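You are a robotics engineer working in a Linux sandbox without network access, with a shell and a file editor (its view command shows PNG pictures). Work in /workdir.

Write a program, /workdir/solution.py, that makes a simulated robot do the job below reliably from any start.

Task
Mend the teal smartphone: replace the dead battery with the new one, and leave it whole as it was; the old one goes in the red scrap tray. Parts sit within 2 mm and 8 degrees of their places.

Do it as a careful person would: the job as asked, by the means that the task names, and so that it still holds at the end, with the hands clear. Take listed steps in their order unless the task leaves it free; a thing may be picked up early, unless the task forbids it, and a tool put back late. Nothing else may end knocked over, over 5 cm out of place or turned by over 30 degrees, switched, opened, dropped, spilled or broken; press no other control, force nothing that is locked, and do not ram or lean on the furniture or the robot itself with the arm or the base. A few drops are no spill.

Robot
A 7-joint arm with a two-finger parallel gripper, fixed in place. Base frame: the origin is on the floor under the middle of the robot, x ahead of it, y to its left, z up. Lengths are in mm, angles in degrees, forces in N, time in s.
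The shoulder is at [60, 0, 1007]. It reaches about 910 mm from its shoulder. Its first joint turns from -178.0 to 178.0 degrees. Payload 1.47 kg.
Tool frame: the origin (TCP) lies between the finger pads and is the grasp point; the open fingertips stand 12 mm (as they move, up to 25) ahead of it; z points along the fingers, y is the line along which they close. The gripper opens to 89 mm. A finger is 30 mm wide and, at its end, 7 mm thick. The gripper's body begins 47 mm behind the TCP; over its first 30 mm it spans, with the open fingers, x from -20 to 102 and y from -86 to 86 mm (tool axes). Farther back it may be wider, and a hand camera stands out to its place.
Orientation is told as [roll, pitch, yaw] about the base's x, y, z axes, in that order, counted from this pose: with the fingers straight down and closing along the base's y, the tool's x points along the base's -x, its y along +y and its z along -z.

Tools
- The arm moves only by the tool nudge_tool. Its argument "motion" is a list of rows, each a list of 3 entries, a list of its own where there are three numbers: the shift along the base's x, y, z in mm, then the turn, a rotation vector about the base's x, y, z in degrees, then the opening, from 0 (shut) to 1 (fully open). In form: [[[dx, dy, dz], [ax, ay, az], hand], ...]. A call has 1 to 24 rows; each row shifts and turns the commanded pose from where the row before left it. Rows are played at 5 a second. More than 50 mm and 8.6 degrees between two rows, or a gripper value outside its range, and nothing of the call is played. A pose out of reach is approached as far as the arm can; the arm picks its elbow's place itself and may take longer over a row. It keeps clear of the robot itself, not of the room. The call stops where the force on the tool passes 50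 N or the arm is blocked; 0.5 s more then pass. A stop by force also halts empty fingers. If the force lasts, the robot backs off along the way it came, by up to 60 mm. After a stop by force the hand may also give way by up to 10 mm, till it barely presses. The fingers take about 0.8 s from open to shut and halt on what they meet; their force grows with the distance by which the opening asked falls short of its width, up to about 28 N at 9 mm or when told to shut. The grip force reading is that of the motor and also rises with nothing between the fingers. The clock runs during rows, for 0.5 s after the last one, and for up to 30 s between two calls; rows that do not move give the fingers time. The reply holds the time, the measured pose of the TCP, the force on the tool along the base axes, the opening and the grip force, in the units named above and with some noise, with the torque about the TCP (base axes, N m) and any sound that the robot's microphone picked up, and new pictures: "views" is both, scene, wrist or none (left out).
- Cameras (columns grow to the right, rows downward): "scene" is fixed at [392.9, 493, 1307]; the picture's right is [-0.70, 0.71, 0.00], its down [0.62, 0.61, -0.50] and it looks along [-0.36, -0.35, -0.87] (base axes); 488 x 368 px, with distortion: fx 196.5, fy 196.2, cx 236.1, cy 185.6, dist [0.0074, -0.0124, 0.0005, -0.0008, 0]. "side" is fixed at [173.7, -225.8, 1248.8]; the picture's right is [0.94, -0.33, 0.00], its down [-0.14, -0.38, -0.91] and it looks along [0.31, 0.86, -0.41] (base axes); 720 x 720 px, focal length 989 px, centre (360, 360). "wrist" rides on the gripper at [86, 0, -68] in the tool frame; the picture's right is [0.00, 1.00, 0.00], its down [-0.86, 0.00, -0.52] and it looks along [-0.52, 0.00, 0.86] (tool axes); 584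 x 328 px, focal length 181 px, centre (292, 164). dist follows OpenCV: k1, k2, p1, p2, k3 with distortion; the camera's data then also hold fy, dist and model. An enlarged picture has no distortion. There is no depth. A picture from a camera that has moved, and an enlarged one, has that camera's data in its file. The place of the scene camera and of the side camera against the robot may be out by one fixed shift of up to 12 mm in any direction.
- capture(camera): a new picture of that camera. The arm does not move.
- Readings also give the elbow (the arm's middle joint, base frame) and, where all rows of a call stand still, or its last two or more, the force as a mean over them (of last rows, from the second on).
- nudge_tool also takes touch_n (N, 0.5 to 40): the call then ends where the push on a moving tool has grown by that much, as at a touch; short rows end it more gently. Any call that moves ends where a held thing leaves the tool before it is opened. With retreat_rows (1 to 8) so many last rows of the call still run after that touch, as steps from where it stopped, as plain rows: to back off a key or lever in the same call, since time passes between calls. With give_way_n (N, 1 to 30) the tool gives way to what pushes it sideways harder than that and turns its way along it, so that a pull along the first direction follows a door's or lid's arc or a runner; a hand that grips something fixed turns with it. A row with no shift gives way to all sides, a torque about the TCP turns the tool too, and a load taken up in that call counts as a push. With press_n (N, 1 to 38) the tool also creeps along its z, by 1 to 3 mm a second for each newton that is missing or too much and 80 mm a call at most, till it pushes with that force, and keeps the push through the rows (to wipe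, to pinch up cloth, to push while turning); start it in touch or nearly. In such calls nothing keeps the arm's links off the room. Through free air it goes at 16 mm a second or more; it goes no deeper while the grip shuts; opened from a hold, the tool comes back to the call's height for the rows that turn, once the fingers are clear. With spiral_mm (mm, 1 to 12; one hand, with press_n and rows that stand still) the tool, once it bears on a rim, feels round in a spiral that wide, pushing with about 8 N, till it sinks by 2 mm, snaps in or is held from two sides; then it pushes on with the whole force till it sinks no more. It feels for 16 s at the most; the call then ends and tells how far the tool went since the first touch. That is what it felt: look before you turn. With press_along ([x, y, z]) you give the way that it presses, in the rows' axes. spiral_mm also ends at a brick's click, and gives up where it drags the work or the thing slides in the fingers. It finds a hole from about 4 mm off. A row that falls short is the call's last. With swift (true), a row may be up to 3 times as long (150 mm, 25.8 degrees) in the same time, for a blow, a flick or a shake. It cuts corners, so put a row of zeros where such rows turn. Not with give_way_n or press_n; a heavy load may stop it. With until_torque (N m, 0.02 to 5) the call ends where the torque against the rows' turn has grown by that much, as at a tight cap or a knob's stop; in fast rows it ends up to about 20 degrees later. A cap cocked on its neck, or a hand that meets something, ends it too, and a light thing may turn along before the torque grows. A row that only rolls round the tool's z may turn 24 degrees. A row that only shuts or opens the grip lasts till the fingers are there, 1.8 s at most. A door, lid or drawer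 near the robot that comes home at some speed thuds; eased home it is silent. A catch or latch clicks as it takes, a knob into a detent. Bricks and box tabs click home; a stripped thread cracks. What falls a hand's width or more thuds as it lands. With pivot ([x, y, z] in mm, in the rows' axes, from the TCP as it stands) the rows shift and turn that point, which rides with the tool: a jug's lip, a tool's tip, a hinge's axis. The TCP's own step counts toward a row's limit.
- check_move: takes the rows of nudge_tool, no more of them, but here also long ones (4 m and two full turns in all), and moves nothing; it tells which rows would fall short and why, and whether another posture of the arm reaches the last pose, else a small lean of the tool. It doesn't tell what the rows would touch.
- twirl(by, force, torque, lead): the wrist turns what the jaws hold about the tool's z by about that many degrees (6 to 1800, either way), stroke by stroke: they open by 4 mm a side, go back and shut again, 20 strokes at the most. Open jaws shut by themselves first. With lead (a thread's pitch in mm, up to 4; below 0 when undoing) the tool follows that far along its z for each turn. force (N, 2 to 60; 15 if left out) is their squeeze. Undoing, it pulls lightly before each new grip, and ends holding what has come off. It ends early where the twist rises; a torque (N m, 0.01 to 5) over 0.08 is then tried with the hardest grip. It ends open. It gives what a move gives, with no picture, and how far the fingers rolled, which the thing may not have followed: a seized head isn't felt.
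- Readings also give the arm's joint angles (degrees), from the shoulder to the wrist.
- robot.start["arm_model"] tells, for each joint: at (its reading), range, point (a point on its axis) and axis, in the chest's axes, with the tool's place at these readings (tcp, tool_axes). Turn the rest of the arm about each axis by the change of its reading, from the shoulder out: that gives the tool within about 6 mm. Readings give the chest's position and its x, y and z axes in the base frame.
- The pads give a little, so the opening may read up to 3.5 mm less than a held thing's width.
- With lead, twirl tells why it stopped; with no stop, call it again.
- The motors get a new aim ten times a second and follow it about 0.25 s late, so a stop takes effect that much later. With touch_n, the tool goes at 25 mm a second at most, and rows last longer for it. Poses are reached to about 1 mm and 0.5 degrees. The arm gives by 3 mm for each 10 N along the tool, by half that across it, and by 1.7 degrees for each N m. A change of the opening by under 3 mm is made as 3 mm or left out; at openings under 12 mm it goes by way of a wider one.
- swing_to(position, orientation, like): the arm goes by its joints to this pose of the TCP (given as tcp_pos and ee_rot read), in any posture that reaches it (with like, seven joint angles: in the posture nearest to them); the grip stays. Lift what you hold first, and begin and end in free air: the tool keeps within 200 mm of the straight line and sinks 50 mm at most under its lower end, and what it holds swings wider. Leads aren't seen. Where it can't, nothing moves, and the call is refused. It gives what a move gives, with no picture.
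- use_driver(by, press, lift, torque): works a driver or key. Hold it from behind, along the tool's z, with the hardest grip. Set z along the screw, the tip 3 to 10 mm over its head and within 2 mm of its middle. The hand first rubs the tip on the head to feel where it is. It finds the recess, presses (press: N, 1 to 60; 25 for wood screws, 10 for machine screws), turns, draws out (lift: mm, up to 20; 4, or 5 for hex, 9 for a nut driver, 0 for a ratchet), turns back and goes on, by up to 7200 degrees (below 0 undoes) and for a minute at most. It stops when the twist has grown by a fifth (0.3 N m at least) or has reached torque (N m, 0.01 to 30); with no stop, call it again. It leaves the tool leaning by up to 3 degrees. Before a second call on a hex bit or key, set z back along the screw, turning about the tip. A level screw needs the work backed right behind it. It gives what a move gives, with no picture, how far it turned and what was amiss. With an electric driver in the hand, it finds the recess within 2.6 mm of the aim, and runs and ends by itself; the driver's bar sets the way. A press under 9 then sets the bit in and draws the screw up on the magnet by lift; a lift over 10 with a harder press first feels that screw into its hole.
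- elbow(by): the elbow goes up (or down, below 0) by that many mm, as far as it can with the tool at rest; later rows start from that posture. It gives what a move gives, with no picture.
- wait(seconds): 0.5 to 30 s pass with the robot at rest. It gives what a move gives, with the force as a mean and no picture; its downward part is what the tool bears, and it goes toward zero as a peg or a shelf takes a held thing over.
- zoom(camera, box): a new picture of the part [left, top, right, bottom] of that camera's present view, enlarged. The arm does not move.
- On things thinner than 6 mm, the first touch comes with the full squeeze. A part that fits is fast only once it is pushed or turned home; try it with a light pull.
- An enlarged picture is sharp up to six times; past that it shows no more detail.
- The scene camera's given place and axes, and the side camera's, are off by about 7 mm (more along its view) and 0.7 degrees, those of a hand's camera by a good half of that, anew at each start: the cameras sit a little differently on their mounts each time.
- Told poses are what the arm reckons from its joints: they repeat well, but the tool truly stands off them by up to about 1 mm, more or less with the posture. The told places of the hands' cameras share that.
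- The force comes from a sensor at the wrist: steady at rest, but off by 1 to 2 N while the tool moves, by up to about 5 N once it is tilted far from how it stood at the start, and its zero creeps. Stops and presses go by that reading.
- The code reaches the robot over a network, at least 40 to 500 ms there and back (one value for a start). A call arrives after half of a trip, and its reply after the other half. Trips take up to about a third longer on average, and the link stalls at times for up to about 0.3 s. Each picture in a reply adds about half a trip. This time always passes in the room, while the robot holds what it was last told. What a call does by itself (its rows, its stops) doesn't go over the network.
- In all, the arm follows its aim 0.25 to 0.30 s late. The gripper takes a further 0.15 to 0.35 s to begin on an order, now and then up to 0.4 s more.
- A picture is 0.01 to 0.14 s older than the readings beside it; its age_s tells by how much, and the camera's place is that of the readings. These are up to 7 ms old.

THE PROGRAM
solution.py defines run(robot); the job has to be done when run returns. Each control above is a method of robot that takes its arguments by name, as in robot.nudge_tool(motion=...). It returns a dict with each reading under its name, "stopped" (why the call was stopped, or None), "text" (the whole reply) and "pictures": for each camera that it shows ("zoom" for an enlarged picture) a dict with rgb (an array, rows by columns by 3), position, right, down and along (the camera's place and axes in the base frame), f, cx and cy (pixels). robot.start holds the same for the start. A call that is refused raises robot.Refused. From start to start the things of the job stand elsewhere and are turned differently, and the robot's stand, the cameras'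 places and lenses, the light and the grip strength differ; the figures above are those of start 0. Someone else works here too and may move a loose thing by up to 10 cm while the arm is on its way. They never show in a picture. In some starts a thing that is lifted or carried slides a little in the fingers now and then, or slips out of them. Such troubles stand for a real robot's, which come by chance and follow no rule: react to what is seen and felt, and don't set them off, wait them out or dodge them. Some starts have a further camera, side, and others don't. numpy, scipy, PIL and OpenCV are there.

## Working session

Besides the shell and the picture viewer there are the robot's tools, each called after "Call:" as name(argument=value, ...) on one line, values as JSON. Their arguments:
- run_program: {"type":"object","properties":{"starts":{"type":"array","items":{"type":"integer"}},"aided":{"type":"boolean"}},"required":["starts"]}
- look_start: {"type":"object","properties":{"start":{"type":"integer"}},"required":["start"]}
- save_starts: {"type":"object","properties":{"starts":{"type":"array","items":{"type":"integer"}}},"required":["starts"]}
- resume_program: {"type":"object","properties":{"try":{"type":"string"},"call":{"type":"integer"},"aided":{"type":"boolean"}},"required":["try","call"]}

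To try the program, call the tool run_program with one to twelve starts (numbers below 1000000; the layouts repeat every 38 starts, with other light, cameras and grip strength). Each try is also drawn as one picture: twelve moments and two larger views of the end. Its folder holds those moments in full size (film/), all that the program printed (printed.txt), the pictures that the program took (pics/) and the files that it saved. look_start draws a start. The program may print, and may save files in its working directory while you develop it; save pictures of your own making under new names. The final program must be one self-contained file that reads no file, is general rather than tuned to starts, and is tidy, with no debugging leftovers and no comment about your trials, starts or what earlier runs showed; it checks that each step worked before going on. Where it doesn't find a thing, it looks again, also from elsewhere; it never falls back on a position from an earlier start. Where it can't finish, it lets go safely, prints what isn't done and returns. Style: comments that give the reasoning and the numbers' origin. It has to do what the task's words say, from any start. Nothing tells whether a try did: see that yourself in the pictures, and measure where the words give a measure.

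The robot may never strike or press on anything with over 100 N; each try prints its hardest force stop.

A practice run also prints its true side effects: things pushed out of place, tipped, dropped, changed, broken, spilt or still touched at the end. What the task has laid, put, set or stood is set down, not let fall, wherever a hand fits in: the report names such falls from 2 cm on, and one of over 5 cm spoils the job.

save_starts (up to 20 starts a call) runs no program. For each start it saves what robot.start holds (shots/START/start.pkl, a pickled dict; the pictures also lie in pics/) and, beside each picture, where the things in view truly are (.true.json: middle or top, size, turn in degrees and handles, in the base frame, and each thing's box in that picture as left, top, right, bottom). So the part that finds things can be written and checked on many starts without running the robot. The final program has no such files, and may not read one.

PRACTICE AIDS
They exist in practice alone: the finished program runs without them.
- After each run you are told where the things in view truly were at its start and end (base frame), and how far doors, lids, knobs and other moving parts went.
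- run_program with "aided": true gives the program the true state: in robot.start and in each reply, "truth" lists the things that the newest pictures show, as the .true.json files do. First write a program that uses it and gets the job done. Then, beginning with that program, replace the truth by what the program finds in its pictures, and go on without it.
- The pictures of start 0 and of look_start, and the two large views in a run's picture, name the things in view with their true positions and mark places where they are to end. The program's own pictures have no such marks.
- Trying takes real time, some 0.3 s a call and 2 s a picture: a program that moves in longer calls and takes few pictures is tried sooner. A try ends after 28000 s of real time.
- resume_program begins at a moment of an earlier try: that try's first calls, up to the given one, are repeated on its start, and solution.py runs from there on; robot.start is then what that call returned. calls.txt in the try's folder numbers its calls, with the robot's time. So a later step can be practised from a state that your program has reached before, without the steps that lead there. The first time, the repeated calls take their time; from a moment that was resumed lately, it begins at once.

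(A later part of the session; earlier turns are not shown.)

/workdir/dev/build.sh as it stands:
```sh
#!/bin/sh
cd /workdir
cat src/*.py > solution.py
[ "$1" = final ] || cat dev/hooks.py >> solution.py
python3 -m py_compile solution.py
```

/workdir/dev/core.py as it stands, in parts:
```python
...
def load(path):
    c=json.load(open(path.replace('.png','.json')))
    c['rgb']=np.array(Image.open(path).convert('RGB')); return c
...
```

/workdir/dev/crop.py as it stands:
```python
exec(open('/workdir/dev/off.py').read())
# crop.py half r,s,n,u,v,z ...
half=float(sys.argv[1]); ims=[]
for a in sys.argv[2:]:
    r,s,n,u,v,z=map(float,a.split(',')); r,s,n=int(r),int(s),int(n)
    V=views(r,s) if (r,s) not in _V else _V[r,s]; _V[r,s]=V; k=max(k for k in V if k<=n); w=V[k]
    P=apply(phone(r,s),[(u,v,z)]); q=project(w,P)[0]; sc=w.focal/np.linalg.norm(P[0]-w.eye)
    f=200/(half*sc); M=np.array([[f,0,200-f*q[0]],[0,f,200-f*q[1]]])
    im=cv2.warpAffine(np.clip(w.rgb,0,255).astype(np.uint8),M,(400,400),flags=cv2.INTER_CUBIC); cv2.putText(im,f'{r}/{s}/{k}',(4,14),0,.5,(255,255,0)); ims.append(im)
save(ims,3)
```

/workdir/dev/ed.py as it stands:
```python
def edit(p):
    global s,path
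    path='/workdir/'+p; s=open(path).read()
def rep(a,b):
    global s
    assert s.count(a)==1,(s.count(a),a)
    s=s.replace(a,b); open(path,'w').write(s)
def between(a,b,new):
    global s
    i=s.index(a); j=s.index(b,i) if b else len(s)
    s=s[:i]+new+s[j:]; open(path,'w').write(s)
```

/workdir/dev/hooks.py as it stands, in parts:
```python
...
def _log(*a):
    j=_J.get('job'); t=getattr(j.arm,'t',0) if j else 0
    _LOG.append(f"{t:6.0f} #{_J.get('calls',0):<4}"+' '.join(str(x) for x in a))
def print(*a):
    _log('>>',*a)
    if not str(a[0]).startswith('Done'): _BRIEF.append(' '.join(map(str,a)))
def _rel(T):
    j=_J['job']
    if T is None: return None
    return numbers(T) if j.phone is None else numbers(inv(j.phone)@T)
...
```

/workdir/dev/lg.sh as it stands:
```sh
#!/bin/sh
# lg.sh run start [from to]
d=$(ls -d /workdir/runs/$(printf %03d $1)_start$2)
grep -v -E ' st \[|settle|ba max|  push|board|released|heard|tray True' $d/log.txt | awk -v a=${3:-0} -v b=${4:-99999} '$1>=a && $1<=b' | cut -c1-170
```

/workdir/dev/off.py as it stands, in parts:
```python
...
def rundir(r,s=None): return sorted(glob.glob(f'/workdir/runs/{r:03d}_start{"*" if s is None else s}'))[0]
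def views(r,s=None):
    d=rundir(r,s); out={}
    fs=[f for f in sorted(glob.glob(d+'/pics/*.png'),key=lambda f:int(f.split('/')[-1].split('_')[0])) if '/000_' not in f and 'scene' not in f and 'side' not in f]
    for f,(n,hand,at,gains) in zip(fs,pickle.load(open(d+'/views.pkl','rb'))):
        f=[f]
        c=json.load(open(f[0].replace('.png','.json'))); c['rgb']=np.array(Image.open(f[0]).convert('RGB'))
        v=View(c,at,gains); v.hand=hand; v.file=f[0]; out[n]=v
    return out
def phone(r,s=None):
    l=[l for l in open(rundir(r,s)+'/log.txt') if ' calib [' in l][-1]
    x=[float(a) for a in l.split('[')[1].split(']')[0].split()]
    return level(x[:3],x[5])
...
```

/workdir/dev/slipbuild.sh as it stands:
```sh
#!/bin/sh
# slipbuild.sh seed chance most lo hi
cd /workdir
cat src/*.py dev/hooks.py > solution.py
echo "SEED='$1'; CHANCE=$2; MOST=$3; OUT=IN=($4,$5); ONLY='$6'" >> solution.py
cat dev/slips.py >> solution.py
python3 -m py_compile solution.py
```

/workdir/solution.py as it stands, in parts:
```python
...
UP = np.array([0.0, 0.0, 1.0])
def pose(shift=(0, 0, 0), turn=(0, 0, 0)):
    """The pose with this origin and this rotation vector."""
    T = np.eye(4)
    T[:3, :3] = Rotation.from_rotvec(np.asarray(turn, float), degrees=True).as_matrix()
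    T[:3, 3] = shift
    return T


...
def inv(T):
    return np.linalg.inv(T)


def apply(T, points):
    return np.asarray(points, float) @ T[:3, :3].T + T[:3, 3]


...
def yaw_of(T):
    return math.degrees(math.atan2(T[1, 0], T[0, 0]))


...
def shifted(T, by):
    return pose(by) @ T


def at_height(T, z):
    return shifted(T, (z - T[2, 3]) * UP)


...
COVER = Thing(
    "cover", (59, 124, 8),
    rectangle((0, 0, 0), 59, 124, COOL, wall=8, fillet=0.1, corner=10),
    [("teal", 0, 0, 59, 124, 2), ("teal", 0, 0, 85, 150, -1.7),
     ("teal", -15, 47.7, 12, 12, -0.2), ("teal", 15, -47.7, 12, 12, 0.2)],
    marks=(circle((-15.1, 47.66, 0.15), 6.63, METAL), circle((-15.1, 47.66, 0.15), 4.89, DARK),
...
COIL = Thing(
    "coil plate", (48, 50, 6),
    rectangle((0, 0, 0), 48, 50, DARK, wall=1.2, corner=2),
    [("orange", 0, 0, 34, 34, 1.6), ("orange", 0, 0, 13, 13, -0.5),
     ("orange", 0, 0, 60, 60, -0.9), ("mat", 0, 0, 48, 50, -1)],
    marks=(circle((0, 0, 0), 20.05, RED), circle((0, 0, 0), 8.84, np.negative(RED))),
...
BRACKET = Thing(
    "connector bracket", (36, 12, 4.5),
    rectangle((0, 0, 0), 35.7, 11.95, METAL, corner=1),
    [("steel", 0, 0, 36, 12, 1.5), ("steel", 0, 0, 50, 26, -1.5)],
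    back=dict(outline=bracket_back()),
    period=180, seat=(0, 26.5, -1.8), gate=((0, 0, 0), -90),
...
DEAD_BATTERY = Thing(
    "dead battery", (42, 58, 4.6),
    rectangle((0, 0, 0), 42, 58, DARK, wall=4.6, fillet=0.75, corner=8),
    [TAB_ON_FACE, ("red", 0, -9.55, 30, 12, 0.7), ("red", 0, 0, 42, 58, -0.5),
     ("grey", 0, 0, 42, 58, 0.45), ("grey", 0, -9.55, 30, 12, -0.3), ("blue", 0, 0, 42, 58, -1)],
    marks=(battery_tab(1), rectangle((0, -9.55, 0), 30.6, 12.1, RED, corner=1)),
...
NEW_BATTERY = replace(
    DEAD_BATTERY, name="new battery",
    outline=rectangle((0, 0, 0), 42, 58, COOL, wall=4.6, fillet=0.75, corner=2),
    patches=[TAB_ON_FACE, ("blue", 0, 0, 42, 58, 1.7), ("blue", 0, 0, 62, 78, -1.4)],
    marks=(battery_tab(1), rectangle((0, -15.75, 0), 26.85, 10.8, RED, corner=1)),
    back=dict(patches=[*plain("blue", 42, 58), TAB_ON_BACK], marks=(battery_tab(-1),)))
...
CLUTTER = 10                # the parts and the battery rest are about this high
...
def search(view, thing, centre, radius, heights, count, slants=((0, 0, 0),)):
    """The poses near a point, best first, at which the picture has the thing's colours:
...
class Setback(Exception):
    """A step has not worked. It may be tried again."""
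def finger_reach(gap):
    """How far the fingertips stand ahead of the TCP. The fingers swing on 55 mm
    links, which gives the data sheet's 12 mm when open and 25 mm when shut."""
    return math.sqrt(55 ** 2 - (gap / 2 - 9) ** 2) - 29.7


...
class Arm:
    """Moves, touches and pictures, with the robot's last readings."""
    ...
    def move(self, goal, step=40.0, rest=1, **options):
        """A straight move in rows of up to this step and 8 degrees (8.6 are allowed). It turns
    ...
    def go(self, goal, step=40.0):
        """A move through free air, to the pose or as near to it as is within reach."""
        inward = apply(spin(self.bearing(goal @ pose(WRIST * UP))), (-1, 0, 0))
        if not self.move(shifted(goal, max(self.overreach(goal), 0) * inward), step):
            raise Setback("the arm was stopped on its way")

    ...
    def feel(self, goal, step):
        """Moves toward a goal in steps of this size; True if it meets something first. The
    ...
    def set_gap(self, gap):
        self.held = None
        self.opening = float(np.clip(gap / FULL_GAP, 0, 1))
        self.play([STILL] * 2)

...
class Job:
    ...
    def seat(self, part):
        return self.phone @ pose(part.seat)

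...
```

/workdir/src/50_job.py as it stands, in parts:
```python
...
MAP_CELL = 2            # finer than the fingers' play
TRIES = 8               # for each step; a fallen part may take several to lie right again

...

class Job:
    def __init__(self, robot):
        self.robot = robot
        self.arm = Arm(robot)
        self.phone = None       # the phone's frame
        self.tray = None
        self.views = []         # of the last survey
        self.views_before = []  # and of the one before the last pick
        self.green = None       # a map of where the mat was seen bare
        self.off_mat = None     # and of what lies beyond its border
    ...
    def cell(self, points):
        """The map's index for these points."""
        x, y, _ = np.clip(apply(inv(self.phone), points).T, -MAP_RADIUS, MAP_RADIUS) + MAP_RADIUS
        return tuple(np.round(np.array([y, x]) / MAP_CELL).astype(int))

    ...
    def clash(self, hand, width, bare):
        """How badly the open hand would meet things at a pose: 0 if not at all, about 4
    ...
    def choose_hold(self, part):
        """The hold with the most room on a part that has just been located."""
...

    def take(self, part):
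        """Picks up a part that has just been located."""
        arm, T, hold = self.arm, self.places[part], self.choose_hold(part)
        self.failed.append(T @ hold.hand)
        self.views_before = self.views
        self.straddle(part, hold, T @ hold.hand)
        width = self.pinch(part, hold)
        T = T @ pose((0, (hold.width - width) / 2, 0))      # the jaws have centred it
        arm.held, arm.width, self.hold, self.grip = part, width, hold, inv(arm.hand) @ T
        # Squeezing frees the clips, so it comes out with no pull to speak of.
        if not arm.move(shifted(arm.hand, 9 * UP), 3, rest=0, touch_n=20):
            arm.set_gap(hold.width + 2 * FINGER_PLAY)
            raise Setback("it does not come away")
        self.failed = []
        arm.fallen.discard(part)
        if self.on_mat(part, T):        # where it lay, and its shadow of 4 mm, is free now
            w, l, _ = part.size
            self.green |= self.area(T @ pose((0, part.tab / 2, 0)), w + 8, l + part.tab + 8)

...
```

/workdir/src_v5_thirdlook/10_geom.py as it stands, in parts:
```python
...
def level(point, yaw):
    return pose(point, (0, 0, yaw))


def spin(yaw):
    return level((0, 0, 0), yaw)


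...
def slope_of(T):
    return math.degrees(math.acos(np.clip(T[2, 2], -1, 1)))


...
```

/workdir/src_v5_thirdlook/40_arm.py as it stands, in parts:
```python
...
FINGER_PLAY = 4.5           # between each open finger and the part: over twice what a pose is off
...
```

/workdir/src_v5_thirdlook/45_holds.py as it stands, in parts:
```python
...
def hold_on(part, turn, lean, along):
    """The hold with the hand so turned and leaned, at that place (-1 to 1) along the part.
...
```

Call:
run_program(starts=[82], aided=true)

```text
start 82: the program ran to its end; ended at 956 s after 551 calls; force stops 0; side effects: none; picture: runs/047_start82/film.png
truly, at the start (base frame, mm): new battery middle [277.0, 387.0, 754.0], turned 62.0 degrees; smartphone cover middle [283.0, 580.0, 775.0], turned 45.0 degrees; red scrap tray top [131.0, 513.0, 744.0], turned 45.0 degrees; battery rest middle [283.0, 384.0, 746.0], turned 62.0 degrees; scrap tray middle [131.0, 513.0, 752.0], turned 45.0 degrees
truly, at the end (base frame, mm): new battery middle [287.0, 576.0, 773.0], turned 45.0 degrees; smartphone cover middle [283.0, 580.0, 775.0], turned 45.0 degrees; dead battery middle [132.0, 514.0, 746.0], turned -45.0 degrees; red scrap tray top [131.0, 513.0, 744.0], turned 45.0 degrees; scrap tray middle [131.0, 513.0, 752.0], turned 45.0 degrees; smartphone leaflet middle [81.0, 741.0, 873.0], turned 44.0 degrees; battery rest middle [283.0, 384.0, 746.0], turned 62.0 degrees
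truly, parts that move: door lever turns from 0 (shut) to 40 (open) degrees: -0 at the start, -0 to -0 on the way, -0 at the end
[drop dead ba out 92] | [drop connect in 72] cpu 214
```

```bash
cd /workdir && cat > dev/resumebuild.py <<'EOF'
"""resumebuild.py RUN START CALL STEPINDEX NSTEPS: debug build that goes on from a logged moment."""
exec(open('/workdir/dev/off.py').read())
import re,os
r,s,n,k,m=map(int,sys.argv[1:6]); d=rundir(r,s)
_,hand,at,gains=[v for v in pickle.load(open(d+'/views.pkl','rb')) if v[0]<=n][-1]
P=phone(r,s); places={}; last=None
for l in open(d+'/log.txt'):
    if int(re.search(r'#(\d+)',l)[1])>n: break
    q=re.search(r'(measure|DROP) ([a-z ]+?)(?: in| out)? \[([^\]]+)\]',l)
    if q: places[q[2]]=[float(x) for x in q[3].split()]; last=q[2]
os.system('sh /workdir/dev/build.sh')
open('/workdir/solution.py','a').write(f'''
_run0=run
def run(robot):
    st=dict(robot.wait(seconds=0.5)); st['pictures']=robot.capture(camera='wrist')['pictures']; st.setdefault('chest position',[0,0,1006.8])
    class R:
        start=st; Refused=robot.Refused
        def __getattr__(s,n): return getattr(robot,n)
    _i0=Job.__init__
    def i(j,rb):
        _i0(j,rb); j.phone=np.array({P.tolist()}); j.arm.camera=np.array({(inv(hand)@at).tolist()}); j.arm.gains=np.array({gains.tolist()})
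        by={{p.name:p for p in (COVER,COIL,BRACKET,DEAD_BATTERY,NEW_BATTERY)}}
        j.places={{p:j.seat(p) for p in (COVER,COIL,BRACKET,DEAD_BATTERY)}}
        for a,x in {places}.items(): j.places[by[a]]=j.phone@pose(x[:3],x[3:])
        j.arm.fallen.add(by[{last!r}])
    Job.__init__=i
    _p0=Job.persist; c=[-1]
    def p(j,what,*a):
        c[0]+=1
        return _p0(j,what,*a) if {k}<=c[0]<{k+m} or what=='stand clear' else True
    Job.persist=p
    _run0(R())
''')
EOF
python3 dev/resumebuild.py 46 82 162 5 1 && python3 -m py_compile solution.py && tail -22 solution.py | cut -c1-160
```

```text
        _print(' | '.join(b.split('): ')[-1] for b,c in zip(_BRIEF,['']+_BRIEF) if b!=c and not(c.startswith('[drop') and 'slipped' in b))[:900],'cpu %.0f'%(tim

_run0=run
def run(robot):
    st=dict(robot.wait(seconds=0.5)); st['pictures']=robot.capture(camera='wrist')['pictures']; st.setdefault('chest position',[0,0,1006.8])
    class R:
        start=st; Refused=robot.Refused
        def __getattr__(s,n): return getattr(robot,n)
    _i0=Job.__init__
    def i(j,rb):
        _i0(j,rb); j.phone=np.array([[0.7078468738262603, -0.70636591311755, 0.0, 282.52], [0.70636591311755, 0.7078468738262603, 0.0, 580.67], [0.0, 0.0, 0.999
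        by={p.name:p for p in (COVER,COIL,BRACKET,DEAD_BATTERY,NEW_BATTERY)}
        j.places={p:j.seat(p) for p in (COVER,COIL,BRACKET,DEAD_BATTERY)}
        for a,x in {'cover': [111.4, -95.6, -31.1, 0.0, -0.0, 0.1], 'coil plate': [-99.8, -44.1, -33.1, 0.1, 0.0, 0.0], 'connector bracket': [79.6, 28.2, -34.5,
        j.arm.fallen.add(by['dead battery'])
    Job.__init__=i
    _p0=Job.persist; c=[-1]
    def p(j,what,*a):
        c[0]+=1
        return _p0(j,what,*a) if 5<=c[0]<6 or what=='stand clear' else True
    Job.persist=p
    _run0(R())
```

Call:
resume_program(try="046_start82", call=162, aided=true)

```text
start 82: the program ran to its end; ended at 504 s after 152 calls; force stops 0; side effects: none; picture: runs/048_start82/film.png
truly, at the start (base frame, mm): new battery middle [277.0, 387.0, 754.0], turned 62.0 degrees; smartphone cover middle [283.0, 580.0, 775.0], turned 45.0 degrees; red scrap tray top [131.0, 513.0, 744.0], turned 45.0 degrees; battery rest middle [283.0, 384.0, 746.0], turned 62.0 degrees; scrap tray middle [131.0, 513.0, 752.0], turned 45.0 degrees
truly, at the end (base frame, mm): new battery middle [277.0, 387.0, 754.0], turned 62.0 degrees; coil plate middle [251.0, 453.0, 743.0], turned 10.0 degrees; smartphone cover middle [430.0, 591.0, 744.0], turned 45.0 degrees; dead battery middle [131.0, 513.0, 746.0], turned -45.0 degrees; red scrap tray top [131.0, 513.0, 744.0], turned 45.0 degrees; scrap tray middle [131.0, 513.0, 752.0], turned 45.0 degrees; smartphone leaflet middle [81.0, 741.0, 873.0], turned 44.0 degrees; battery rest middle [283.0, 384.0, 746.0], turned 62.0 degrees
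the fingers do not close on it | the fingers do not get down beside it cpu 79
```

```bash
cd /workdir && sh dev/lg.sh 48 82 | grep -E 'DROP|sight|HOLD|>>|straddle|shut' | cut -c1-150
```

```text
   242 #13  sight dead battery [-71.4   3.5 -31.3  -6.6   0.7   3.3] q0.83 m0.76  n 324 T[-72, 10, -34] y4 t6
   255 #16  HOLD dead battery turn 270 [-0.  0.] cost 4.0 slope 7
   274 #26  straddle [-0.18  0.05  1.75  0.22 -0.05  0.06] F [ 0.1 -0.1  0.1]
   275 #27    shut 72.2 71.9 [-0.01 -0.07 -0.16]
   278 #28    shut 0 0.0 [0.15 0.04 4.77]
   280 #29    shut 80.2 80.3 [ 0.28 -0.2   0.85]
   280 #29  >> Setback (put the dead battery in the scrap tray): the fingers do not close on it
   313 #43  sight dead battery [-71.6  12.3 -34.8  -0.1   0.    1.7] q0.81 m0.81  n 320 T[-72, 19, -37] y2 t0
   326 #46  HOLD dead battery turn 270 [18. 15.] cost 4.5 slope 15
   348 #59  >> Setback (put the dead battery in the scrap tray): the fingers do not get down beside it
   363 #72  HOLD dead battery turn 270 [  4. -30.] cost 4.8 slope 30
   383 #83  straddle [-0.13  0.54 -0.65  0.01  0.08  0.09] F [-0.2 -0.1 -0.4]
   384 #84    shut 72.2 71.9 [-0.16 -0.19 -0.23]
   386 #85    shut 0 70.7 [-0.13 -0.2  -0.11]
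   431 #102 sight dead battery [-203.8  -56.7  -34.9   -0.     0.1  -60. ] q0.94 m0.94  n 377 T[-198, -53, -37] y-60 t0
   466 #122   shut 43 42.8 [ 0.26 -0.51 -0.31]
   468 #123   shut 0 41.9 [ 0.22 -0.56 -0.21]
   502 #149 >> Done: put the dead battery in the scrap tray
   504 #150 >> Done: stand clear
```

```bash
cd /workdir && sh dev/slipbuild.sh r49 0.3 2 15 110
```

```text
(no output)
```

Call:
run_program(starts=[86,88,90,91,94,96,97,98,99,100,101,102], aided=true)

```text
start 86: the program ran to its end; ended at 1013 s after 603 calls; force stops 0; side effects: none; picture: runs/049_start86/film.png
truly, at the start (base frame, mm): new battery middle [349.0, 447.0, 754.0], turned 34.0 degrees; smartphone cover middle [389.0, 615.0, 775.0], turned 45.0 degrees; red scrap tray top [261.0, 566.0, 744.0], turned -150.0 degrees; battery rest middle [353.0, 441.0, 746.0], turned 34.0 degrees
truly, at the end (base frame, mm): new battery middle [393.0, 611.0, 773.0], turned 45.0 degrees; smartphone cover middle [389.0, 615.0, 775.0], turned 45.0 degrees; dead battery middle [265.0, 570.0, 746.0], turned -60.0 degrees; red scrap tray top [261.0, 566.0, 744.0], turned -150.0 degrees; scrap tray middle [261.0, 566.0, 752.0], turned -150.0 degrees; battery rest middle [353.0, 441.0, 746.0], turned 34.0 degrees; smartphone leaflet middle [170.0, 776.0, 873.0], turned 45.0 degrees
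[drop coil pl out 85] | it slipped out of the fingers | [drop connect in 76] | the fingers do not close on it cpu 141

start 88: the program ran to its end; ended at 1061 s after 569 calls; force stops 0; side effects: none; picture: runs/049_start88/film.png
truly, at the start (base frame, mm): new battery middle [392.0, 358.0, 754.0], turned 23.0 degrees; smartphone cover middle [424.0, 509.0, 775.0], turned 45.0 degrees; red scrap tray top [272.0, 442.0, 744.0], turned 45.0 degrees; scrap tray middle [272.0, 442.0, 752.0], turned 45.0 degrees; battery rest middle [394.0, 352.0, 746.0], turned 23.0 degrees; smartphone leaflet middle [222.0, 690.0, 873.0], turned 49.0 degrees
truly, at the end (base frame, mm): new battery middle [428.0, 506.0, 773.0], turned 45.0 degrees; smartphone cover middle [424.0, 509.0, 775.0], turned 45.0 degrees; dead battery middle [274.0, 443.0, 746.0], turned -45.0 degrees; red scrap tray top [272.0, 442.0, 744.0], turned 45.0 degrees; scrap tray middle [272.0, 442.0, 752.0], turned 45.0 degrees; battery rest middle [394.0, 352.0, 746.0], turned 23.0 degrees; smartphone leaflet middle [222.0, 690.0, 873.0], turned 49.0 degrees
[drop connect out 37] | something is in the fingers' way | the fingers do not close on it | something is in the fingers' way | it slipped out of the fingers cpu 93

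start 90: the program ran to its end; ended at 952 s after 617 calls; force stops 0; side effects: none; picture: runs/049_start90/film.png
truly, at the start (base frame, mm): new battery middle [431.0, 366.0, 754.0], turned 66.0 degrees; smartphone cover middle [424.0, 509.0, 775.0], turned 45.0 degrees; red scrap tray top [272.0, 442.0, 744.0], turned 45.0 degrees; battery rest middle [437.0, 363.0, 746.0], turned 66.0 degrees
truly, at the end (base frame, mm): new battery middle [428.0, 505.0, 773.0], turned 45.0 degrees; smartphone cover middle [424.0, 509.0, 775.0], turned 45.0 degrees; dead battery middle [274.0, 443.0, 746.0], turned -45.0 degrees; red scrap tray top [272.0, 442.0, 744.0], turned 45.0 degrees; scrap tray middle [272.0, 442.0, 752.0], turned 45.0 degrees; smartphone leaflet middle [229.0, 671.0, 873.0], turned 49.0 degrees; battery rest middle [437.0, 363.0, 746.0], turned 66.0 degrees
[drop connect in 34] | the fingers do not close on it | [drop cover in 171] cpu 100

start 91: the program ran to its end; ended at 771 s after 519 calls; force stops 0; side effects: none; picture: runs/049_start91/film.png
truly, at the start (base frame, mm): new battery middle [251.0, 314.0, 754.0], turned 28.0 degrees; smartphone cover middle [353.0, 509.0, 775.0], turned 45.0 degrees; red scrap tray top [201.0, 442.0, 744.0], turned 45.0 degrees; scrap tray middle [201.0, 442.0, 752.0], turned 45.0 degrees; battery rest middle [254.0, 309.0, 746.0], turned 28.0 degrees; smartphone leaflet middle [170.0, 700.0, 873.0], turned 41.0 degrees
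truly, at the end (base frame, mm): new battery middle [357.0, 506.0, 773.0], turned 45.0 degrees; smartphone cover middle [353.0, 509.0, 775.0], turned 45.0 degrees; dead battery middle [208.0, 448.0, 746.0], turned -45.0 degrees; red scrap tray top [201.0, 442.0, 744.0], turned 45.0 degrees; scrap tray middle [201.0, 442.0, 752.0], turned 45.0 degrees; battery rest middle [254.0, 309.0, 746.0], turned 28.0 degrees; smartphone leaflet middle [170.0, 700.0, 873.0], turned 41.0 degrees
[drop cover out 86] | [drop new bat in 41] cpu 110

start 94: the program ran to its end; ended at 661 s after 458 calls; force stops 0; side effects: none; picture: runs/049_start94/film.png
truly, at the start (base frame, mm): new battery middle [422.0, 427.0, 754.0], turned 14.0 degrees; smartphone cover middle [424.0, 580.0, 775.0], turned 45.0 degrees; red scrap tray top [272.0, 513.0, 744.0], turned 45.0 degrees; scrap tray middle [272.0, 513.0, 752.0], turned 45.0 degrees; battery rest middle [424.0, 420.0, 746.0], turned 14.0 degrees
truly, at the end (base frame, mm): new battery middle [428.0, 576.0, 773.0], turned 45.0 degrees; smartphone cover middle [424.0, 580.0, 775.0], turned 45.0 degrees; dead battery middle [273.0, 514.0, 746.0], turned -45.0 degrees; red scrap tray top [272.0, 513.0, 744.0], turned 45.0 degrees; scrap tray middle [272.0, 513.0, 752.0], turned 45.0 degrees; battery rest middle [424.0, 420.0, 746.0], turned 14.0 degrees; smartphone leaflet middle [311.0, 842.0, 873.0], turned 49.0 degrees
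[drop cover out 184] cpu 66

start 96: the program ran to its end; ended at 550 s after 407 calls; force stops 0; side effects: none; picture: runs/049_start96/film.png
truly, at the start (base frame, mm): new battery middle [276.0, 322.0, 754.0], turned 8.0 degrees; smartphone cover middle [318.0, 474.0, 775.0], turned 45.0 degrees; red scrap tray top [166.0, 407.0, 744.0], turned 45.0 degrees; door lever middle [-307.0, 432.0, 1021.0], turned to -0.0 degrees (shut 0.0, open 40.0); scrap tray middle [166.0, 407.0, 752.0], turned 45.0 degrees; smartphone leaflet middle [113.0, 626.0, 873.0], turned 41.0 degrees; battery rest middle [277.0, 316.0, 746.0], turned 8.0 degrees
truly, at the end (base frame, mm): new battery middle [322.0, 470.0, 773.0], turned 45.0 degrees; smartphone cover middle [318.0, 474.0, 775.0], turned 45.0 degrees; dead battery middle [167.0, 408.0, 746.0], turned -45.0 degrees; red scrap tray top [166.0, 407.0, 744.0], turned 45.0 degrees; scrap tray middle [166.0, 407.0, 752.0], turned 45.0 degrees; battery rest middle [277.0, 316.0, 746.0], turned 8.0 degrees; smartphone leaflet middle [113.0, 626.0, 873.0], turned 41.0 degrees
truly, parts that move: door lever turns from 0 (shut) to 40 (open) degrees: -0 at the start, -0 to -0 on the way, -0 at the end
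 cpu 40

start 97: the program ran to its end; ended at 685 s after 463 calls; force stops 0; side effects: none; picture: runs/049_start97/film.png
truly, at the start (base frame, mm): new battery middle [349.0, 377.0, 754.0], turned 37.0 degrees; smartphone cover middle [424.0, 580.0, 775.0], turned 45.0 degrees; red scrap tray top [305.0, 527.0, 744.0], turned 135.0 degrees; battery rest middle [353.0, 371.0, 746.0], turned 37.0 degrees; scrap tray middle [305.0, 527.0, 752.0], turned 135.0 degrees
truly, at the end (base frame, mm): new battery middle [428.0, 576.0, 773.0], turned 45.0 degrees; smartphone cover middle [424.0, 580.0, 775.0], turned 45.0 degrees; dead battery middle [309.0, 531.0, 746.0], turned -45.0 degrees; red scrap tray top [305.0, 527.0, 744.0], turned 135.0 degrees; scrap tray middle [305.0, 527.0, 752.0], turned 135.0 degrees; battery rest middle [353.0, 371.0, 746.0], turned 37.0 degrees; smartphone leaflet middle [264.0, 805.0, 873.0], turned 48.0 degrees
[drop cover out 52] | [drop connect out 61] cpu 74

start 98: the program ran to its end; ended at 1261 s after 758 calls; force stops 0; side effects: none; picture: runs/049_start98/film.png
truly, at the start (base frame, mm): new battery middle [353.0, 307.0, 754.0], turned 46.0 degrees; smartphone cover middle [389.0, 474.0, 775.0], turned 45.0 degrees; red scrap tray top [237.0, 407.0, 744.0], turned 45.0 degrees; battery rest middle [358.0, 302.0, 746.0], turned 46.0 degrees
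truly, at the end (base frame, mm): new battery middle [393.0, 470.0, 773.0], turned 45.0 degrees; smartphone cover middle [389.0, 474.0, 775.0], turned 45.0 degrees; dead battery middle [238.0, 408.0, 746.0], turned -45.0 degrees; red scrap tray top [237.0, 407.0, 744.0], turned 45.0 degrees; scrap tray middle [237.0, 407.0, 752.0], turned 45.0 degrees; battery rest middle [358.0, 302.0, 746.0], turned 46.0 degrees; smartphone leaflet middle [229.0, 708.0, 873.0], turned 44.0 degrees
[drop new bat in 36] cpu 273

start 99: the program ran to its end; ended at 630 s after 337 calls; force stops 0; side effects: none; picture: runs/049_start99/film.png
truly, at the start (base frame, mm): new battery middle [290.0, 254.0, 754.0], turned 83.0 degrees; smartphone cover middle [353.0, 438.0, 775.0], turned 45.0 degrees; red scrap tray top [233.0, 395.0, 744.0], turned -145.0 degrees; scrap tray middle [233.0, 395.0, 752.0], turned -145.0 degrees; battery rest middle [296.0, 253.0, 746.0], turned 83.0 degrees; smartphone leaflet middle [164.0, 607.0, 873.0], turned 47.0 degrees
truly, at the end (base frame, mm): new battery middle [290.0, 254.0, 754.0], turned 83.0 degrees; coil plate middle [422.0, 524.0, 743.0], turned 45.0 degrees; connector bracket middle [333.0, 405.0, 750.0], turned -76.0 degrees; smartphone cover middle [501.0, 450.0, 744.0], turned 45.0 degrees; dead battery middle [357.0, 435.0, 773.0], turned 45.0 degrees; red scrap tray top [233.0, 395.0, 744.0], turned -145.0 degrees; scrap tray middle [233.0, 395.0, 752.0], turned -145.0 degrees; battery rest middle [296.0, 253.0, 746.0], turned 83.0 degrees; smartphone leaflet middle [164.0, 607.0, 873.0], turned 47.0 degrees; polishing cloth middle [582.0, 689.0, 758.0], its own corners [[637.0, 677.0, 741.0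], [625.0, 756.0, 751.0], [454.0, 685.0, 741.0], [596.0, 628.0, 741.0]], 24% lying open
[drop connect out 47] | something is in the fingers' way | Not done: take out the connector bracket; put the dead battery in the scrap tray; fit the new battery; refit the connector bracket; refit the coil plate; refit the cover; see that the dead battery is still in the tray cpu 74

start 100: the program ran to its end; ended at 743 s after 507 calls; force stops 0; side effects: none; picture: runs/049_start100/film.png
truly, at the start (base frame, mm): new battery middle [496.0, 347.0, 754.0], turned 44.0 degrees; smartphone cover middle [495.0, 509.0, 775.0], turned 45.0 degrees; red scrap tray top [343.0, 442.0, 744.0], turned 45.0 degrees; smartphone leaflet middle [336.0, 686.0, 873.0], turned 42.0 degrees; scrap tray middle [343.0, 442.0, 752.0], turned 45.0 degrees
truly, at the end (base frame, mm): new battery middle [499.0, 505.0, 773.0], turned 45.0 degrees; smartphone cover middle [495.0, 509.0, 775.0], turned 45.0 degrees; dead battery middle [344.0, 443.0, 746.0], turned -45.0 degrees; red scrap tray top [343.0, 442.0, 744.0], turned 45.0 degrees; scrap tray middle [343.0, 442.0, 752.0], turned 45.0 degrees; battery rest middle [500.0, 342.0, 746.0], turned 44.0 degrees; smartphone leaflet middle [336.0, 686.0, 873.0], turned 42.0 degrees
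[drop coil pl out 83] | [drop connect in 61] cpu 75

start 101: the program ran to its end; ended at 1097 s after 631 calls; force stops 0; side effects: none; picture: runs/049_start101/film.png
truly, at the start (base frame, mm): new battery middle [239.0, 408.0, 754.0], turned 31.0 degrees; smartphone cover middle [318.0, 615.0, 775.0], turned 45.0 degrees; red scrap tray top [197.0, 574.0, 744.0], turned -33.0 degrees; battery rest middle [242.0, 402.0, 746.0], turned 31.0 degrees
truly, at the end (base frame, mm): new battery middle [322.0, 611.0, 773.0], turned 45.0 degrees; smartphone cover middle [318.0, 615.0, 775.0], turned 45.0 degrees; dead battery middle [199.0, 578.0, 746.0], turned -33.0 degrees; red scrap tray top [197.0, 574.0, 744.0], turned -33.0 degrees; scrap tray middle [197.0, 574.0, 752.0], turned -33.0 degrees; battery rest middle [242.0, 402.0, 746.0], turned 31.0 degrees; smartphone leaflet middle [180.0, 847.0, 873.0], turned 50.0 degrees
[drop connect in 25] | the arm does not reach that far | it slipped out of the fingers cpu 122

start 102: the program ran to its end; ended at 838 s after 568 calls; force stops 0; side effects: none; picture: runs/049_start102/film.png
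truly, at the start (base frame, mm): new battery middle [463.0, 385.0, 754.0], turned 40.0 degrees; smartphone cover middle [495.0, 509.0, 775.0], turned 45.0 degrees; red scrap tray top [343.0, 442.0, 744.0], turned 45.0 degrees; battery rest middle [467.0, 380.0, 746.0], turned 40.0 degrees; scrap tray middle [343.0, 442.0, 752.0], turned 45.0 degrees
truly, at the end (base frame, mm): new battery middle [499.0, 505.0, 773.0], turned 45.0 degrees; smartphone cover middle [495.0, 509.0, 775.0], turned 45.0 degrees; dead battery middle [344.0, 443.0, 746.0], turned -45.0 degrees; red scrap tray top [343.0, 442.0, 744.0], turned 45.0 degrees; scrap tray middle [343.0, 442.0, 752.0], turned 45.0 degrees; battery rest middle [467.0, 380.0, 746.0], turned 40.0 degrees; smartphone leaflet middle [329.0, 700.0, 873.0], turned 48.0 degrees
[drop dead ba out 97] | [drop connect in 43] cpu 111
```

```bash
cd /workdir && sh dev/lg.sh 49 99 120 700 | grep -E 'DROP|sight|HOLD|>>|straddle|shut' | cut -c1-150;  sh dev/lg.sh 49 88 120 600 | grep -E 'DROP|sight|HOLD|>>|straddle|shut' | cut -c1-150; sh dev/lg.sh 49 101 350 1100 | grep -E 'DROP|sight|HOLD|>>|straddle|shut|REACH' | cut -c1-250
```

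```text
   122 #90  >> Done: take out the coil plate
   146 #109   shut 37 37.1 [ 0.12 -0.23 -0.04]
   148 #110   shut 0 36.0 [ 0.26 -0.16  0.06]
   154 #113 DROP connector bracket out [-30. -10.  10.   0.   0. -90.]
   159 #116 >> Setback (take out the connector bracket): it slipped out of the fingers
   193 #135 sight connector bracket [-38.4  -8.9 -25.4   0.    0.   58.6] q0.80 m0.64  n 203 T[-39, -9, -29] y-121 t0
   207 #140 HOLD connector bracket turn 270 [21. 15.] cost 4.8 slope 15
   225 #150 >> Setback (take out the connector bracket): something is in the fingers' way
   261 #167 sight connector bracket [-38.4  -9.2 -25.2   0.    0.   58.4] q0.80 m0.65  n 206 T[-39, -9, -29] y-121 t0
   275 #172 HOLD connector bracket turn 90 [-28.  60.] cost 5.5 slope 60
   298 #185 >> Setback (take out the connector bracket): something is in the fingers' way
   330 #201 sight connector bracket [-38.7  -9.  -24.9   0.    0.   58.5] q0.81 m0.66  n 204 T[-39, -9, -29] y-121 t0
   344 #206 HOLD connector bracket turn 270 [14. 30.] cost 5.0 slope 30
   362 #215 >> Setback (take out the connector bracket): something is in the fingers' way
   398 #232 sight connector bracket [-38.7  -9.2 -25.7   0.    0.   58.5] q0.80 m0.65  n 204 T[-39, -9, -29] y-121 t0
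   411 #237 HOLD connector bracket turn 270 [21. 15.] cost 4.8 slope 15
   428 #245 >> Setback (take out the connector bracket): something is in the fingers' way
   466 #263 sight connector bracket [-38.5  -9.2 -26.8   0.   -0.   58.4] q0.80 m0.65  n 205 T[-39, -9, -29] y-121 t0
   480 #268 HOLD connector bracket turn 90 [-28.  60.] cost 5.5 slope 60
   497 #276 >> Setback (take out the connector bracket): something is in the fingers' way
   530 #292 sight connector bracket [-38.4  -9.2 -25.6   0.    0.   58.5] q0.83 m0.66  n 206 T[-39, -9, -29] y-121 t0
   543 #297 HOLD connector bracket turn 270 [ 6. 45.] cost 5.2 slope 45
   560 #305 >> Setback (take out the connector bracket): something is in the fingers' way
   596 #322 sight connector bracket [-38.5  -9.  -26.3  -0.   -0.   58.4] q0.83 m0.66  n 205 T[-39, -9, -29] y-121 t0
   610 #327 HOLD connector bracket turn 270 [14. 30.] cost 5.0 slope 30
   628 #336 >> Setback (take out the connector bracket): something is in the fingers' way
   628 #336 >> Not done: take out the connector bracket; put the dead battery in the scrap tray; fit the new battery; refit the connector bracket; ref
   630 #337 >> Done: stand clear
   121 #73    shut 0 48.0 [ 0.1  -0.46 -0.27]
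   143 #87  >> Done: take out the coil plate
   167 #102   shut 37 37.2 [ 0.25  0.85 -0.44]
   169 #103   shut 0 36.0 [-0.13  0.23 -0.45]
   177 #107 DROP connector bracket out [ 36.  17.   9.  -0.  -0. -90.]
   183 #110 >> Setback (take out the connector bracket): it slipped out of the fingers
   216 #125 sight connector bracket [ 30.1  16.7 -27.2 -10.2  -7.9  89.7] q0.83 m0.62  n 185 T[30, 17, -29] y-90 t0
   227 #129 HOLD connector bracket turn 0 [13. 15.] cost 4.8 slope 27
   244 #137 >> Setback (take out the connector bracket): something is in the fingers' way
   278 #152 sight connector bracket [ 32.1  17.8 -22.7  35.4  43.8  81.8] q0.85 m0.62  n 184 T[30, 17, -29] y-90 t0
   288 #156 HOLD connector bracket turn 0 [-2. 45.] cost 5.2 slope 8
   309 #166 straddle [ 0.01 -0.18  0.94 -0.05 -0.03  0.18] F [-0.3 -1.1 -0.1]
   310 #167   shut 37 36.9 [-0.35 -1.08  0.03]
   313 #168   shut 0 0.0 [-0.32 -0.87  0.62]
   315 #169   shut 45.0 45.3 [ 0.01 -1.03  0.27]
   315 #169 >> Setback (take out the connector bracket): the fingers do not close on it
   347 #184 sight connector bracket [ 29.7   7.2 -26.1 -13.6 -10.   90.4] q0.76 m0.58  n 185 T[30, 7, -29] y-89 t0
   365 #191 HOLD connector bracket turn 0 [13. 15.] cost 4.8 slope 30
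   382 #199 >> Setback (take out the connector bracket): something is in the fingers' way
   415 #214 sight connector bracket [ 32.    8.  -23.1  38.7  40.8  82.8] q0.81 m0.61  n 165 T[30, 7, -29] y-89 t0
   427 #218 HOLD connector bracket turn 0 [-2. 45.] cost 5.2 slope 6
   447 #228 straddle [ 0.08  0.45 -2.47 -0.06  0.01  0.07] F [-0.1 -1.   1.2]
   449 #229   shut 37 37.5 [-0.73 -0.57  1.56]
   451 #230   shut 0 36.0 [-0.87 -0.58  2.7 ]
   456 #233 >> Setback (take out the connector bracket): it slipped out of the fingers
   489 #248 sight connector bracket [ 47.8  -3.4 -28.2   5.2  19.3  51.8] q0.95 m0.66  n 199 T[47, -4, -31] y-126 t19
   504 #253 HOLD connector bracket turn 90 [ 7. 30.] cost 4.8 slope 20
   528 #263 straddle [-0.14 -0.65 -0.77  0.13  0.07 -0.1 ] F [0.2 0.  0.1]
   529 #264   shut 13 13.6 [-0.22  0.28  0.92]
   531 #265   shut 0 12.1 [-0.71  0.12  2.07]
   568 #281 sight connector bracket [ 96.7  -3.7 -33.2  -0.    0.   60.4] q1.00 m0.75  n 212 T[97, -4, -37] y-120 t0
   579 #284 >> Done: take out the connector bracket
   366 #227 >> Done: fit the new battery
   393 #244   shut 37 36.6 [-0.29 -0.11 -0.1 ]
   395 #245   shut 0 35.9 [-0.29 -0.12 -0.03]
   399 #248 DROP connector bracket in [ 25.  26.   9.   0.  -0. -90.]
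   405 #251 >> Setback (refit the connector bracket): it slipped out of the fingers
   446 #268 sight connector bracket [ 57.1  36.6 -32.9  -0.   -0.   90.6] q1.00 m1.00 DOWN n 286 T[57, 37, -37] y-89 t180
   467 #279   shut 37 36.6 [-0.05 -0.04  0.03]
   469 #280   shut 0 35.9 [0.02 0.01 0.02]
   500 #298 HOLD connector bracket turn 90 [-28.  60.] cost -4.0 slope 60
   523 #310 straddle [-0.25 -1.28 -0.1  -0.   -0.16  0.02] F [-0.3 -0.3  2.5]
   525 #311   shut 13 11.8 [-0.28 -0.17  2.97]
   527 #312   shut 0 11.8 [-0.12 -0.09  3.09]
   557 #325 REACH out of reach, approached as far as the arm can: row 2 (row 2: the arm is stretched; short by 5.0 mm and 6.0 degrees) [69.5, 76.7, -24.0, 18.4, 21.5, 87.
   557 #325 >> Setback (refit the connector bracket): the arm does not reach that far
   586 #338 sight connector bracket [ 99.3  23.4 -32.7  -0.    0.   74.9] q1.00 m0.75  n 215 T[98, 23, -37] y-105 t0
   614 #354   shut 37 36.6 [-0.35  0.11 -0.08]
   616 #355   shut 0 35.9 [-0.33  0.1  -0.06]
   625 #360 >> Setback (refit the connector bracket): it slipped out of the fingers
   653 #375 sight connector bracket [ -3.1  30.2   4.    0.   -0.  131.7] q0.73 m0.61  n 176 T[-4, 30, 0] y-48 t2
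   667 #381 HOLD connector bracket turn 0 [0. 0.] cost 4.0 slope 0
   688 #394 straddle [-0.11  0.33 -2.84  0.01  0.08  0.27] F [-0.4 -0.1 -0.3]
   689 #395   shut 37 37.4 [-0.61 -0.05  0.17]
   691 #396   shut 0 35.9 [-0.67 -0.07  0.52]
   723 #412 sight connector bracket [ -11.1 -152.8  -32.2   -0.    -0.     0.2] q1.00 m0.75  n 216 T[-12, -152, -37] y0 t0
   746 #423   shut 37 36.6 [-0.39 -0.22 -0.03]
   748 #424   shut 0 35.9 [-0.42 -0.26  0.03]
   803 #460 >> Done: refit the connector bracket
   834 #476 sight coil plate none at [  61. -128.  -33.] n 108 T[109, -95, -36] y14 t0
   850 #481 sight coil plate [109.7 -95.4 -33.4   0.   -0.1  14.3] q0.95 m0.95  n 268 T[109, -95, -36] y14 t0
   861 #484 HOLD coil plate turn 270 [ 9. 15.] cost 4.2 slope 15
   885 #497 straddle [ 0.18  0.09 -0.78  0.13 -0.02  0.08] F [-0.4 -0.3 -0.6]
   886 #498   shut 51 50.7 [-0.36 -0.26 -0.25]
   889 #499   shut 0 50.0 [-0.38 -0.22 -0.17]
   920 #514 sight coil plate [  72.6 -128.6  -32.8   -0.    -0.    -0.1] q0.94 m0.94  n 269 T[72, -129, -36] y0 t0
   946 #525   shut 49 48.8 [-0.59 -0.04 -0.22]
   948 #526   shut 0 48.1 [-0.62 -0.03 -0.06]
   996 #560 >> Done: refit the coil plate
  1027 #584   shut 60 59.9 [-0.57 -0.41 -0.15]
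  1029 #585   shut 0 58.8 [-0.57 -0.63  1.13]
  1080 #620 >> Done: refit the cover
  1094 #630 >> Done: see that the dead battery is still in the tray
  1097 #631 >> Done: stand clear
```

```bash
cd /workdir && cat > dev/tight.py <<'EOF'
exec(open('/workdir/dev/off.py').read())
class A:
    def reaches(s,h): return slope_of(h)<62
j=Job.__new__(Job); j.arm=A(); j.phone=np.eye(4); j.tray=None
bare=np.ones((281,281),bool)
def bestclash(T,play,alongs,skews):
    out=[]
    for t,l,a in product(range(0,360,90),range(-45,61,15),alongs):
        h=hold_on(BRACKET,t,l,a)
        for sk in skews:
            H=T@h.hand; H=pose(H[:3,3])@spin(sk)@pose(-H[:3,3])@H
            out.append((j.clash(H,h.width+2*(play-FINGER_PLAY),bare),t,l,a,sk))
    return min(out)
for name,play,al,sk in (('now',4.5,(0,-.5,.5,-1,1),(0,)),('play2',2,(0,-.5,.5,-1,1),(0,)),('end',4.5,(0,-.5,.5,-1,1,-1.2,1.2),(0,)),('both',2,(0,-.5,.5,-1,1,-1.2,1.2),(0,))):
    print(name)
    for x in (28,31,34,37,40,43,46,50):
        print(x,' '.join('%5.1f'%bestclash(level((-x,-9,-39+12.5),y),play,al,sk)[0] for y in (0,15,30,45,58,70,80,90)))
EOF
python3 dev/tight.py; python3 dev/crop.py 50 49,99,139,-38,-9,-27 49,99,135,-38,-9,-27 49,88,125,30,17,-27
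```

```text
now
28   0.0   4.0  30.5  80.6 111.3  86.2  55.6  55.2
31   0.0   0.0   9.3  43.3  99.4  71.0  45.5   7.0
34   0.0   0.0   5.5  29.5  63.4  55.5  13.8   0.0
37   0.0   0.0   0.0   7.1  30.5  29.8   3.7   0.0
40   0.0   0.0   0.0   3.4  13.3   7.9   0.0   0.0
43   0.0   0.0   0.0   0.0   5.2   3.7   0.0   0.0
46   0.0   0.0   0.0   0.0   0.0   0.0   0.0   0.0
50   0.0   0.0   0.0   0.0   0.0   0.0   0.0   0.0
play2
28   0.0   4.0  20.0  62.5 107.1  84.9  59.5  60.2
31   0.0   0.0   6.3  29.7  89.2  67.6  47.7   8.0
34   0.0   0.0   3.9  13.3  48.7  56.1   9.5   0.0
37   0.0   0.0   0.0   5.5  29.7  21.5   3.8   0.0
40   0.0   0.0   0.0   0.3   5.2   6.7   0.0   0.0
43   0.0   0.0   0.0   0.0   0.3   2.3   0.0   0.0
46   0.0   0.0   0.0   0.0   0.0   0.0   0.0   0.0
50   0.0   0.0   0.0   0.0   0.0   0.0   0.0   0.0
end
28   0.0   0.0   9.3  62.4 110.1  79.5  55.5  31.7
31   0.0   0.0   5.8  29.7  89.1  71.0  35.9   2.0
34   0.0   0.0   2.8   9.3  49.7  54.1   8.5   0.0
37   0.0   0.0   0.0   5.5  30.5  19.7   1.7   0.0
40   0.0   0.0   0.0   0.3   6.3   6.1   0.0   0.0
43   0.0   0.0   0.0   0.0   3.4   3.7   0.0   0.0
46   0.0   0.0   0.0   0.0   0.0   0.0   0.0   0.0
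50   0.0   0.0   0.0   0.0   0.0   0.0   0.0   0.0
both
28   0.0   0.0   7.1  40.3  89.2  84.1  59.4  35.2
31   0.0   0.0   5.5  19.9  51.9  67.6  25.3   2.8
34   0.0   0.0   0.0   6.3  30.5  50.2   8.7   0.0
37   0.0   0.0   0.0   3.4   9.2  13.3   2.3   0.0
40   0.0   0.0   0.0   0.0   3.6   5.9   0.0   0.0
43   0.0   0.0   0.0   0.0   0.0   2.3   0.0   0.0
46   0.0   0.0   0.0   0.0   0.0   0.0   0.0   0.0
50   0.0   0.0   0.0   0.0   0.0   0.0   0.0   0.0
```

```bash
cd /workdir && cp -r src src_v5 && cat > /tmp/e.py <<'EOF'
exec(open('/workdir/dev/ed.py').read())
edit('src/50_job.py')
rep('''    def take(self, part):
        """Picks up a part that has just been located."""
        arm, T, hold = self.arm, self.places[part], self.choose_hold(part)
        self.failed.append(T @ hold.hand)
        self.views_before = self.views
''','''    def drag(self, part):
        """Draws a hemmed-in part toward its most open side, with the shut fingertips on it."""
        arm, T, bare = self.arm, self.places[part], self.green | self.off_mat
        shut = -2 * FINGER_PLAY
        body = apply(T, stamp_points(part))

        def blocked(way):
            swept = np.vstack([body + k * way for k in (0.25, 0.5, 0.75, 1)])
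            ground = self.ground(swept, CLUTTER * ~bare[self.cell(swept)])
            return np.maximum(ground - swept[:, 2], 0).sum()

        def cost(hand):
            off_middle = math.dist(hand[:2, 3], T[:2, 3]) / 20
            return off_middle + sum(self.clash(shifted(hand, k * way), shut, bare) for k in (0, 1))

        way = min((apply(spin(yaw), (DRAG, 0, 0)) for yaw in range(0, 360, 15)), key=blocked)
        hand = min((level(point, yaw_of(self.phone) + yaw) @ pose((0, y, finger_reach(0)))
                    for point in body + part.size[2] * UP
                    for yaw in range(0, 360, 45) for y in (-12, 0, 12)), key=cost)
        arm.go(at_height(hand, arm.hand[2, 3]))
        arm.set_gap(0)
        arm.feel(shifted(hand, 5 * UP), 5)
        arm.feel(shifted(hand, -5 * UP), 1.5)
        arm.move(shifted(arm.hand, way), 3, press_n=5)

    def take(self, part):
        """Picks up a part that has just been located."""
        arm, T, hold = self.arm, self.places[part], self.choose_hold(part)
        self.failed.append(T @ hold.hand)
        self.views_before = self.views
        if hold.cost and len(self.failed) % 3 == DRAG_AT:
            self.drag(part)
            raise Setback("it is hemmed in")
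''')
rep('''TRIES = 8 ''','''DRAG = 30
DRAG_AT = 1
TRIES = 8 ''')
rep('''class Job:
''','''def stamp_points(part):
    w, l, h = part.size
    return list(product(np.linspace(-w / 2 + 1, w / 2 - 1, 5), np.linspace(-l / 2 + 1, l / 2 - 1, 5), [-h]))


class Job:
''')
EOF
python3 /tmp/e.py && cat >> dev/hooks.py <<'EOF'
if hasattr(Job,'drag'):
    _mv=Arm.move
    def _m(self,goal,step=40.0,rest=1,**o):
        if 'press_n' in o: _log('DRAG from',_rel(self.hand).round(1),'to',_rel(goal)[:3].round(1),'F',self.force)
        r=_mv(self,goal,step,rest,**o)
        if 'press_n' in o: _log('DRAG end',_rel(self.hand).round(1),'F',self.force,r)
        return r
    Arm.move=_m
EOF
python3 dev/resumebuild.py 49 99 116 4 1 && python3 -m py_compile solution.py
```

```text
(no output)
```

Call:
resume_program(try="049_start99", call=116, aided=true)

```text
start 99: the program ran to its end; ended at 2839 s after 1056 calls; force stops 0; side effects: none; picture: runs/050_start99/film.png
truly, at the start (base frame, mm): new battery middle [290.0, 254.0, 754.0], turned 83.0 degrees; smartphone cover middle [353.0, 438.0, 775.0], turned 45.0 degrees; red scrap tray top [233.0, 395.0, 744.0], turned -145.0 degrees; scrap tray middle [233.0, 395.0, 752.0], turned -145.0 degrees; battery rest middle [296.0, 253.0, 746.0], turned 83.0 degrees; smartphone leaflet middle [164.0, 607.0, 873.0], turned 47.0 degrees
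truly, at the end (base frame, mm): new battery middle [290.0, 254.0, 754.0], turned 83.0 degrees; coil plate middle [422.0, 524.0, 743.0], turned 45.0 degrees; connector bracket middle [327.0, 398.0, 750.0], turned -64.0 degrees; smartphone cover middle [501.0, 450.0, 744.0], turned 45.0 degrees; dead battery middle [358.0, 434.0, 773.0], turned 45.0 degrees; red scrap tray top [227.0, 390.0, 744.0], turned -150.0 degrees; scrap tray middle [227.0, 390.0, 752.0], turned -150.0 degrees; battery rest middle [296.0, 253.0, 746.0], turned 83.0 degrees; smartphone leaflet middle [164.0, 607.0, 873.0], turned 47.0 degrees; door lever middle [-271.0, 396.0, 1021.0], turned to -0.0 degrees (shut 0.0, open 40.0)
truly, parts that move: door lever turns from 0 (shut) to 40 (open) degrees: -0 at the start, -0 to -0 on the way, -0 at the end
it is hemmed in | it is not to be seen | the fingers do not close on it | it is not to be seen | Not done: take out the connector bracket; put the dead battery in the scrap tray; fit the new battery; refit the connector bracket; refit the coil plate; refit the cover; see that the dead battery is still in the tray cpu 672
```

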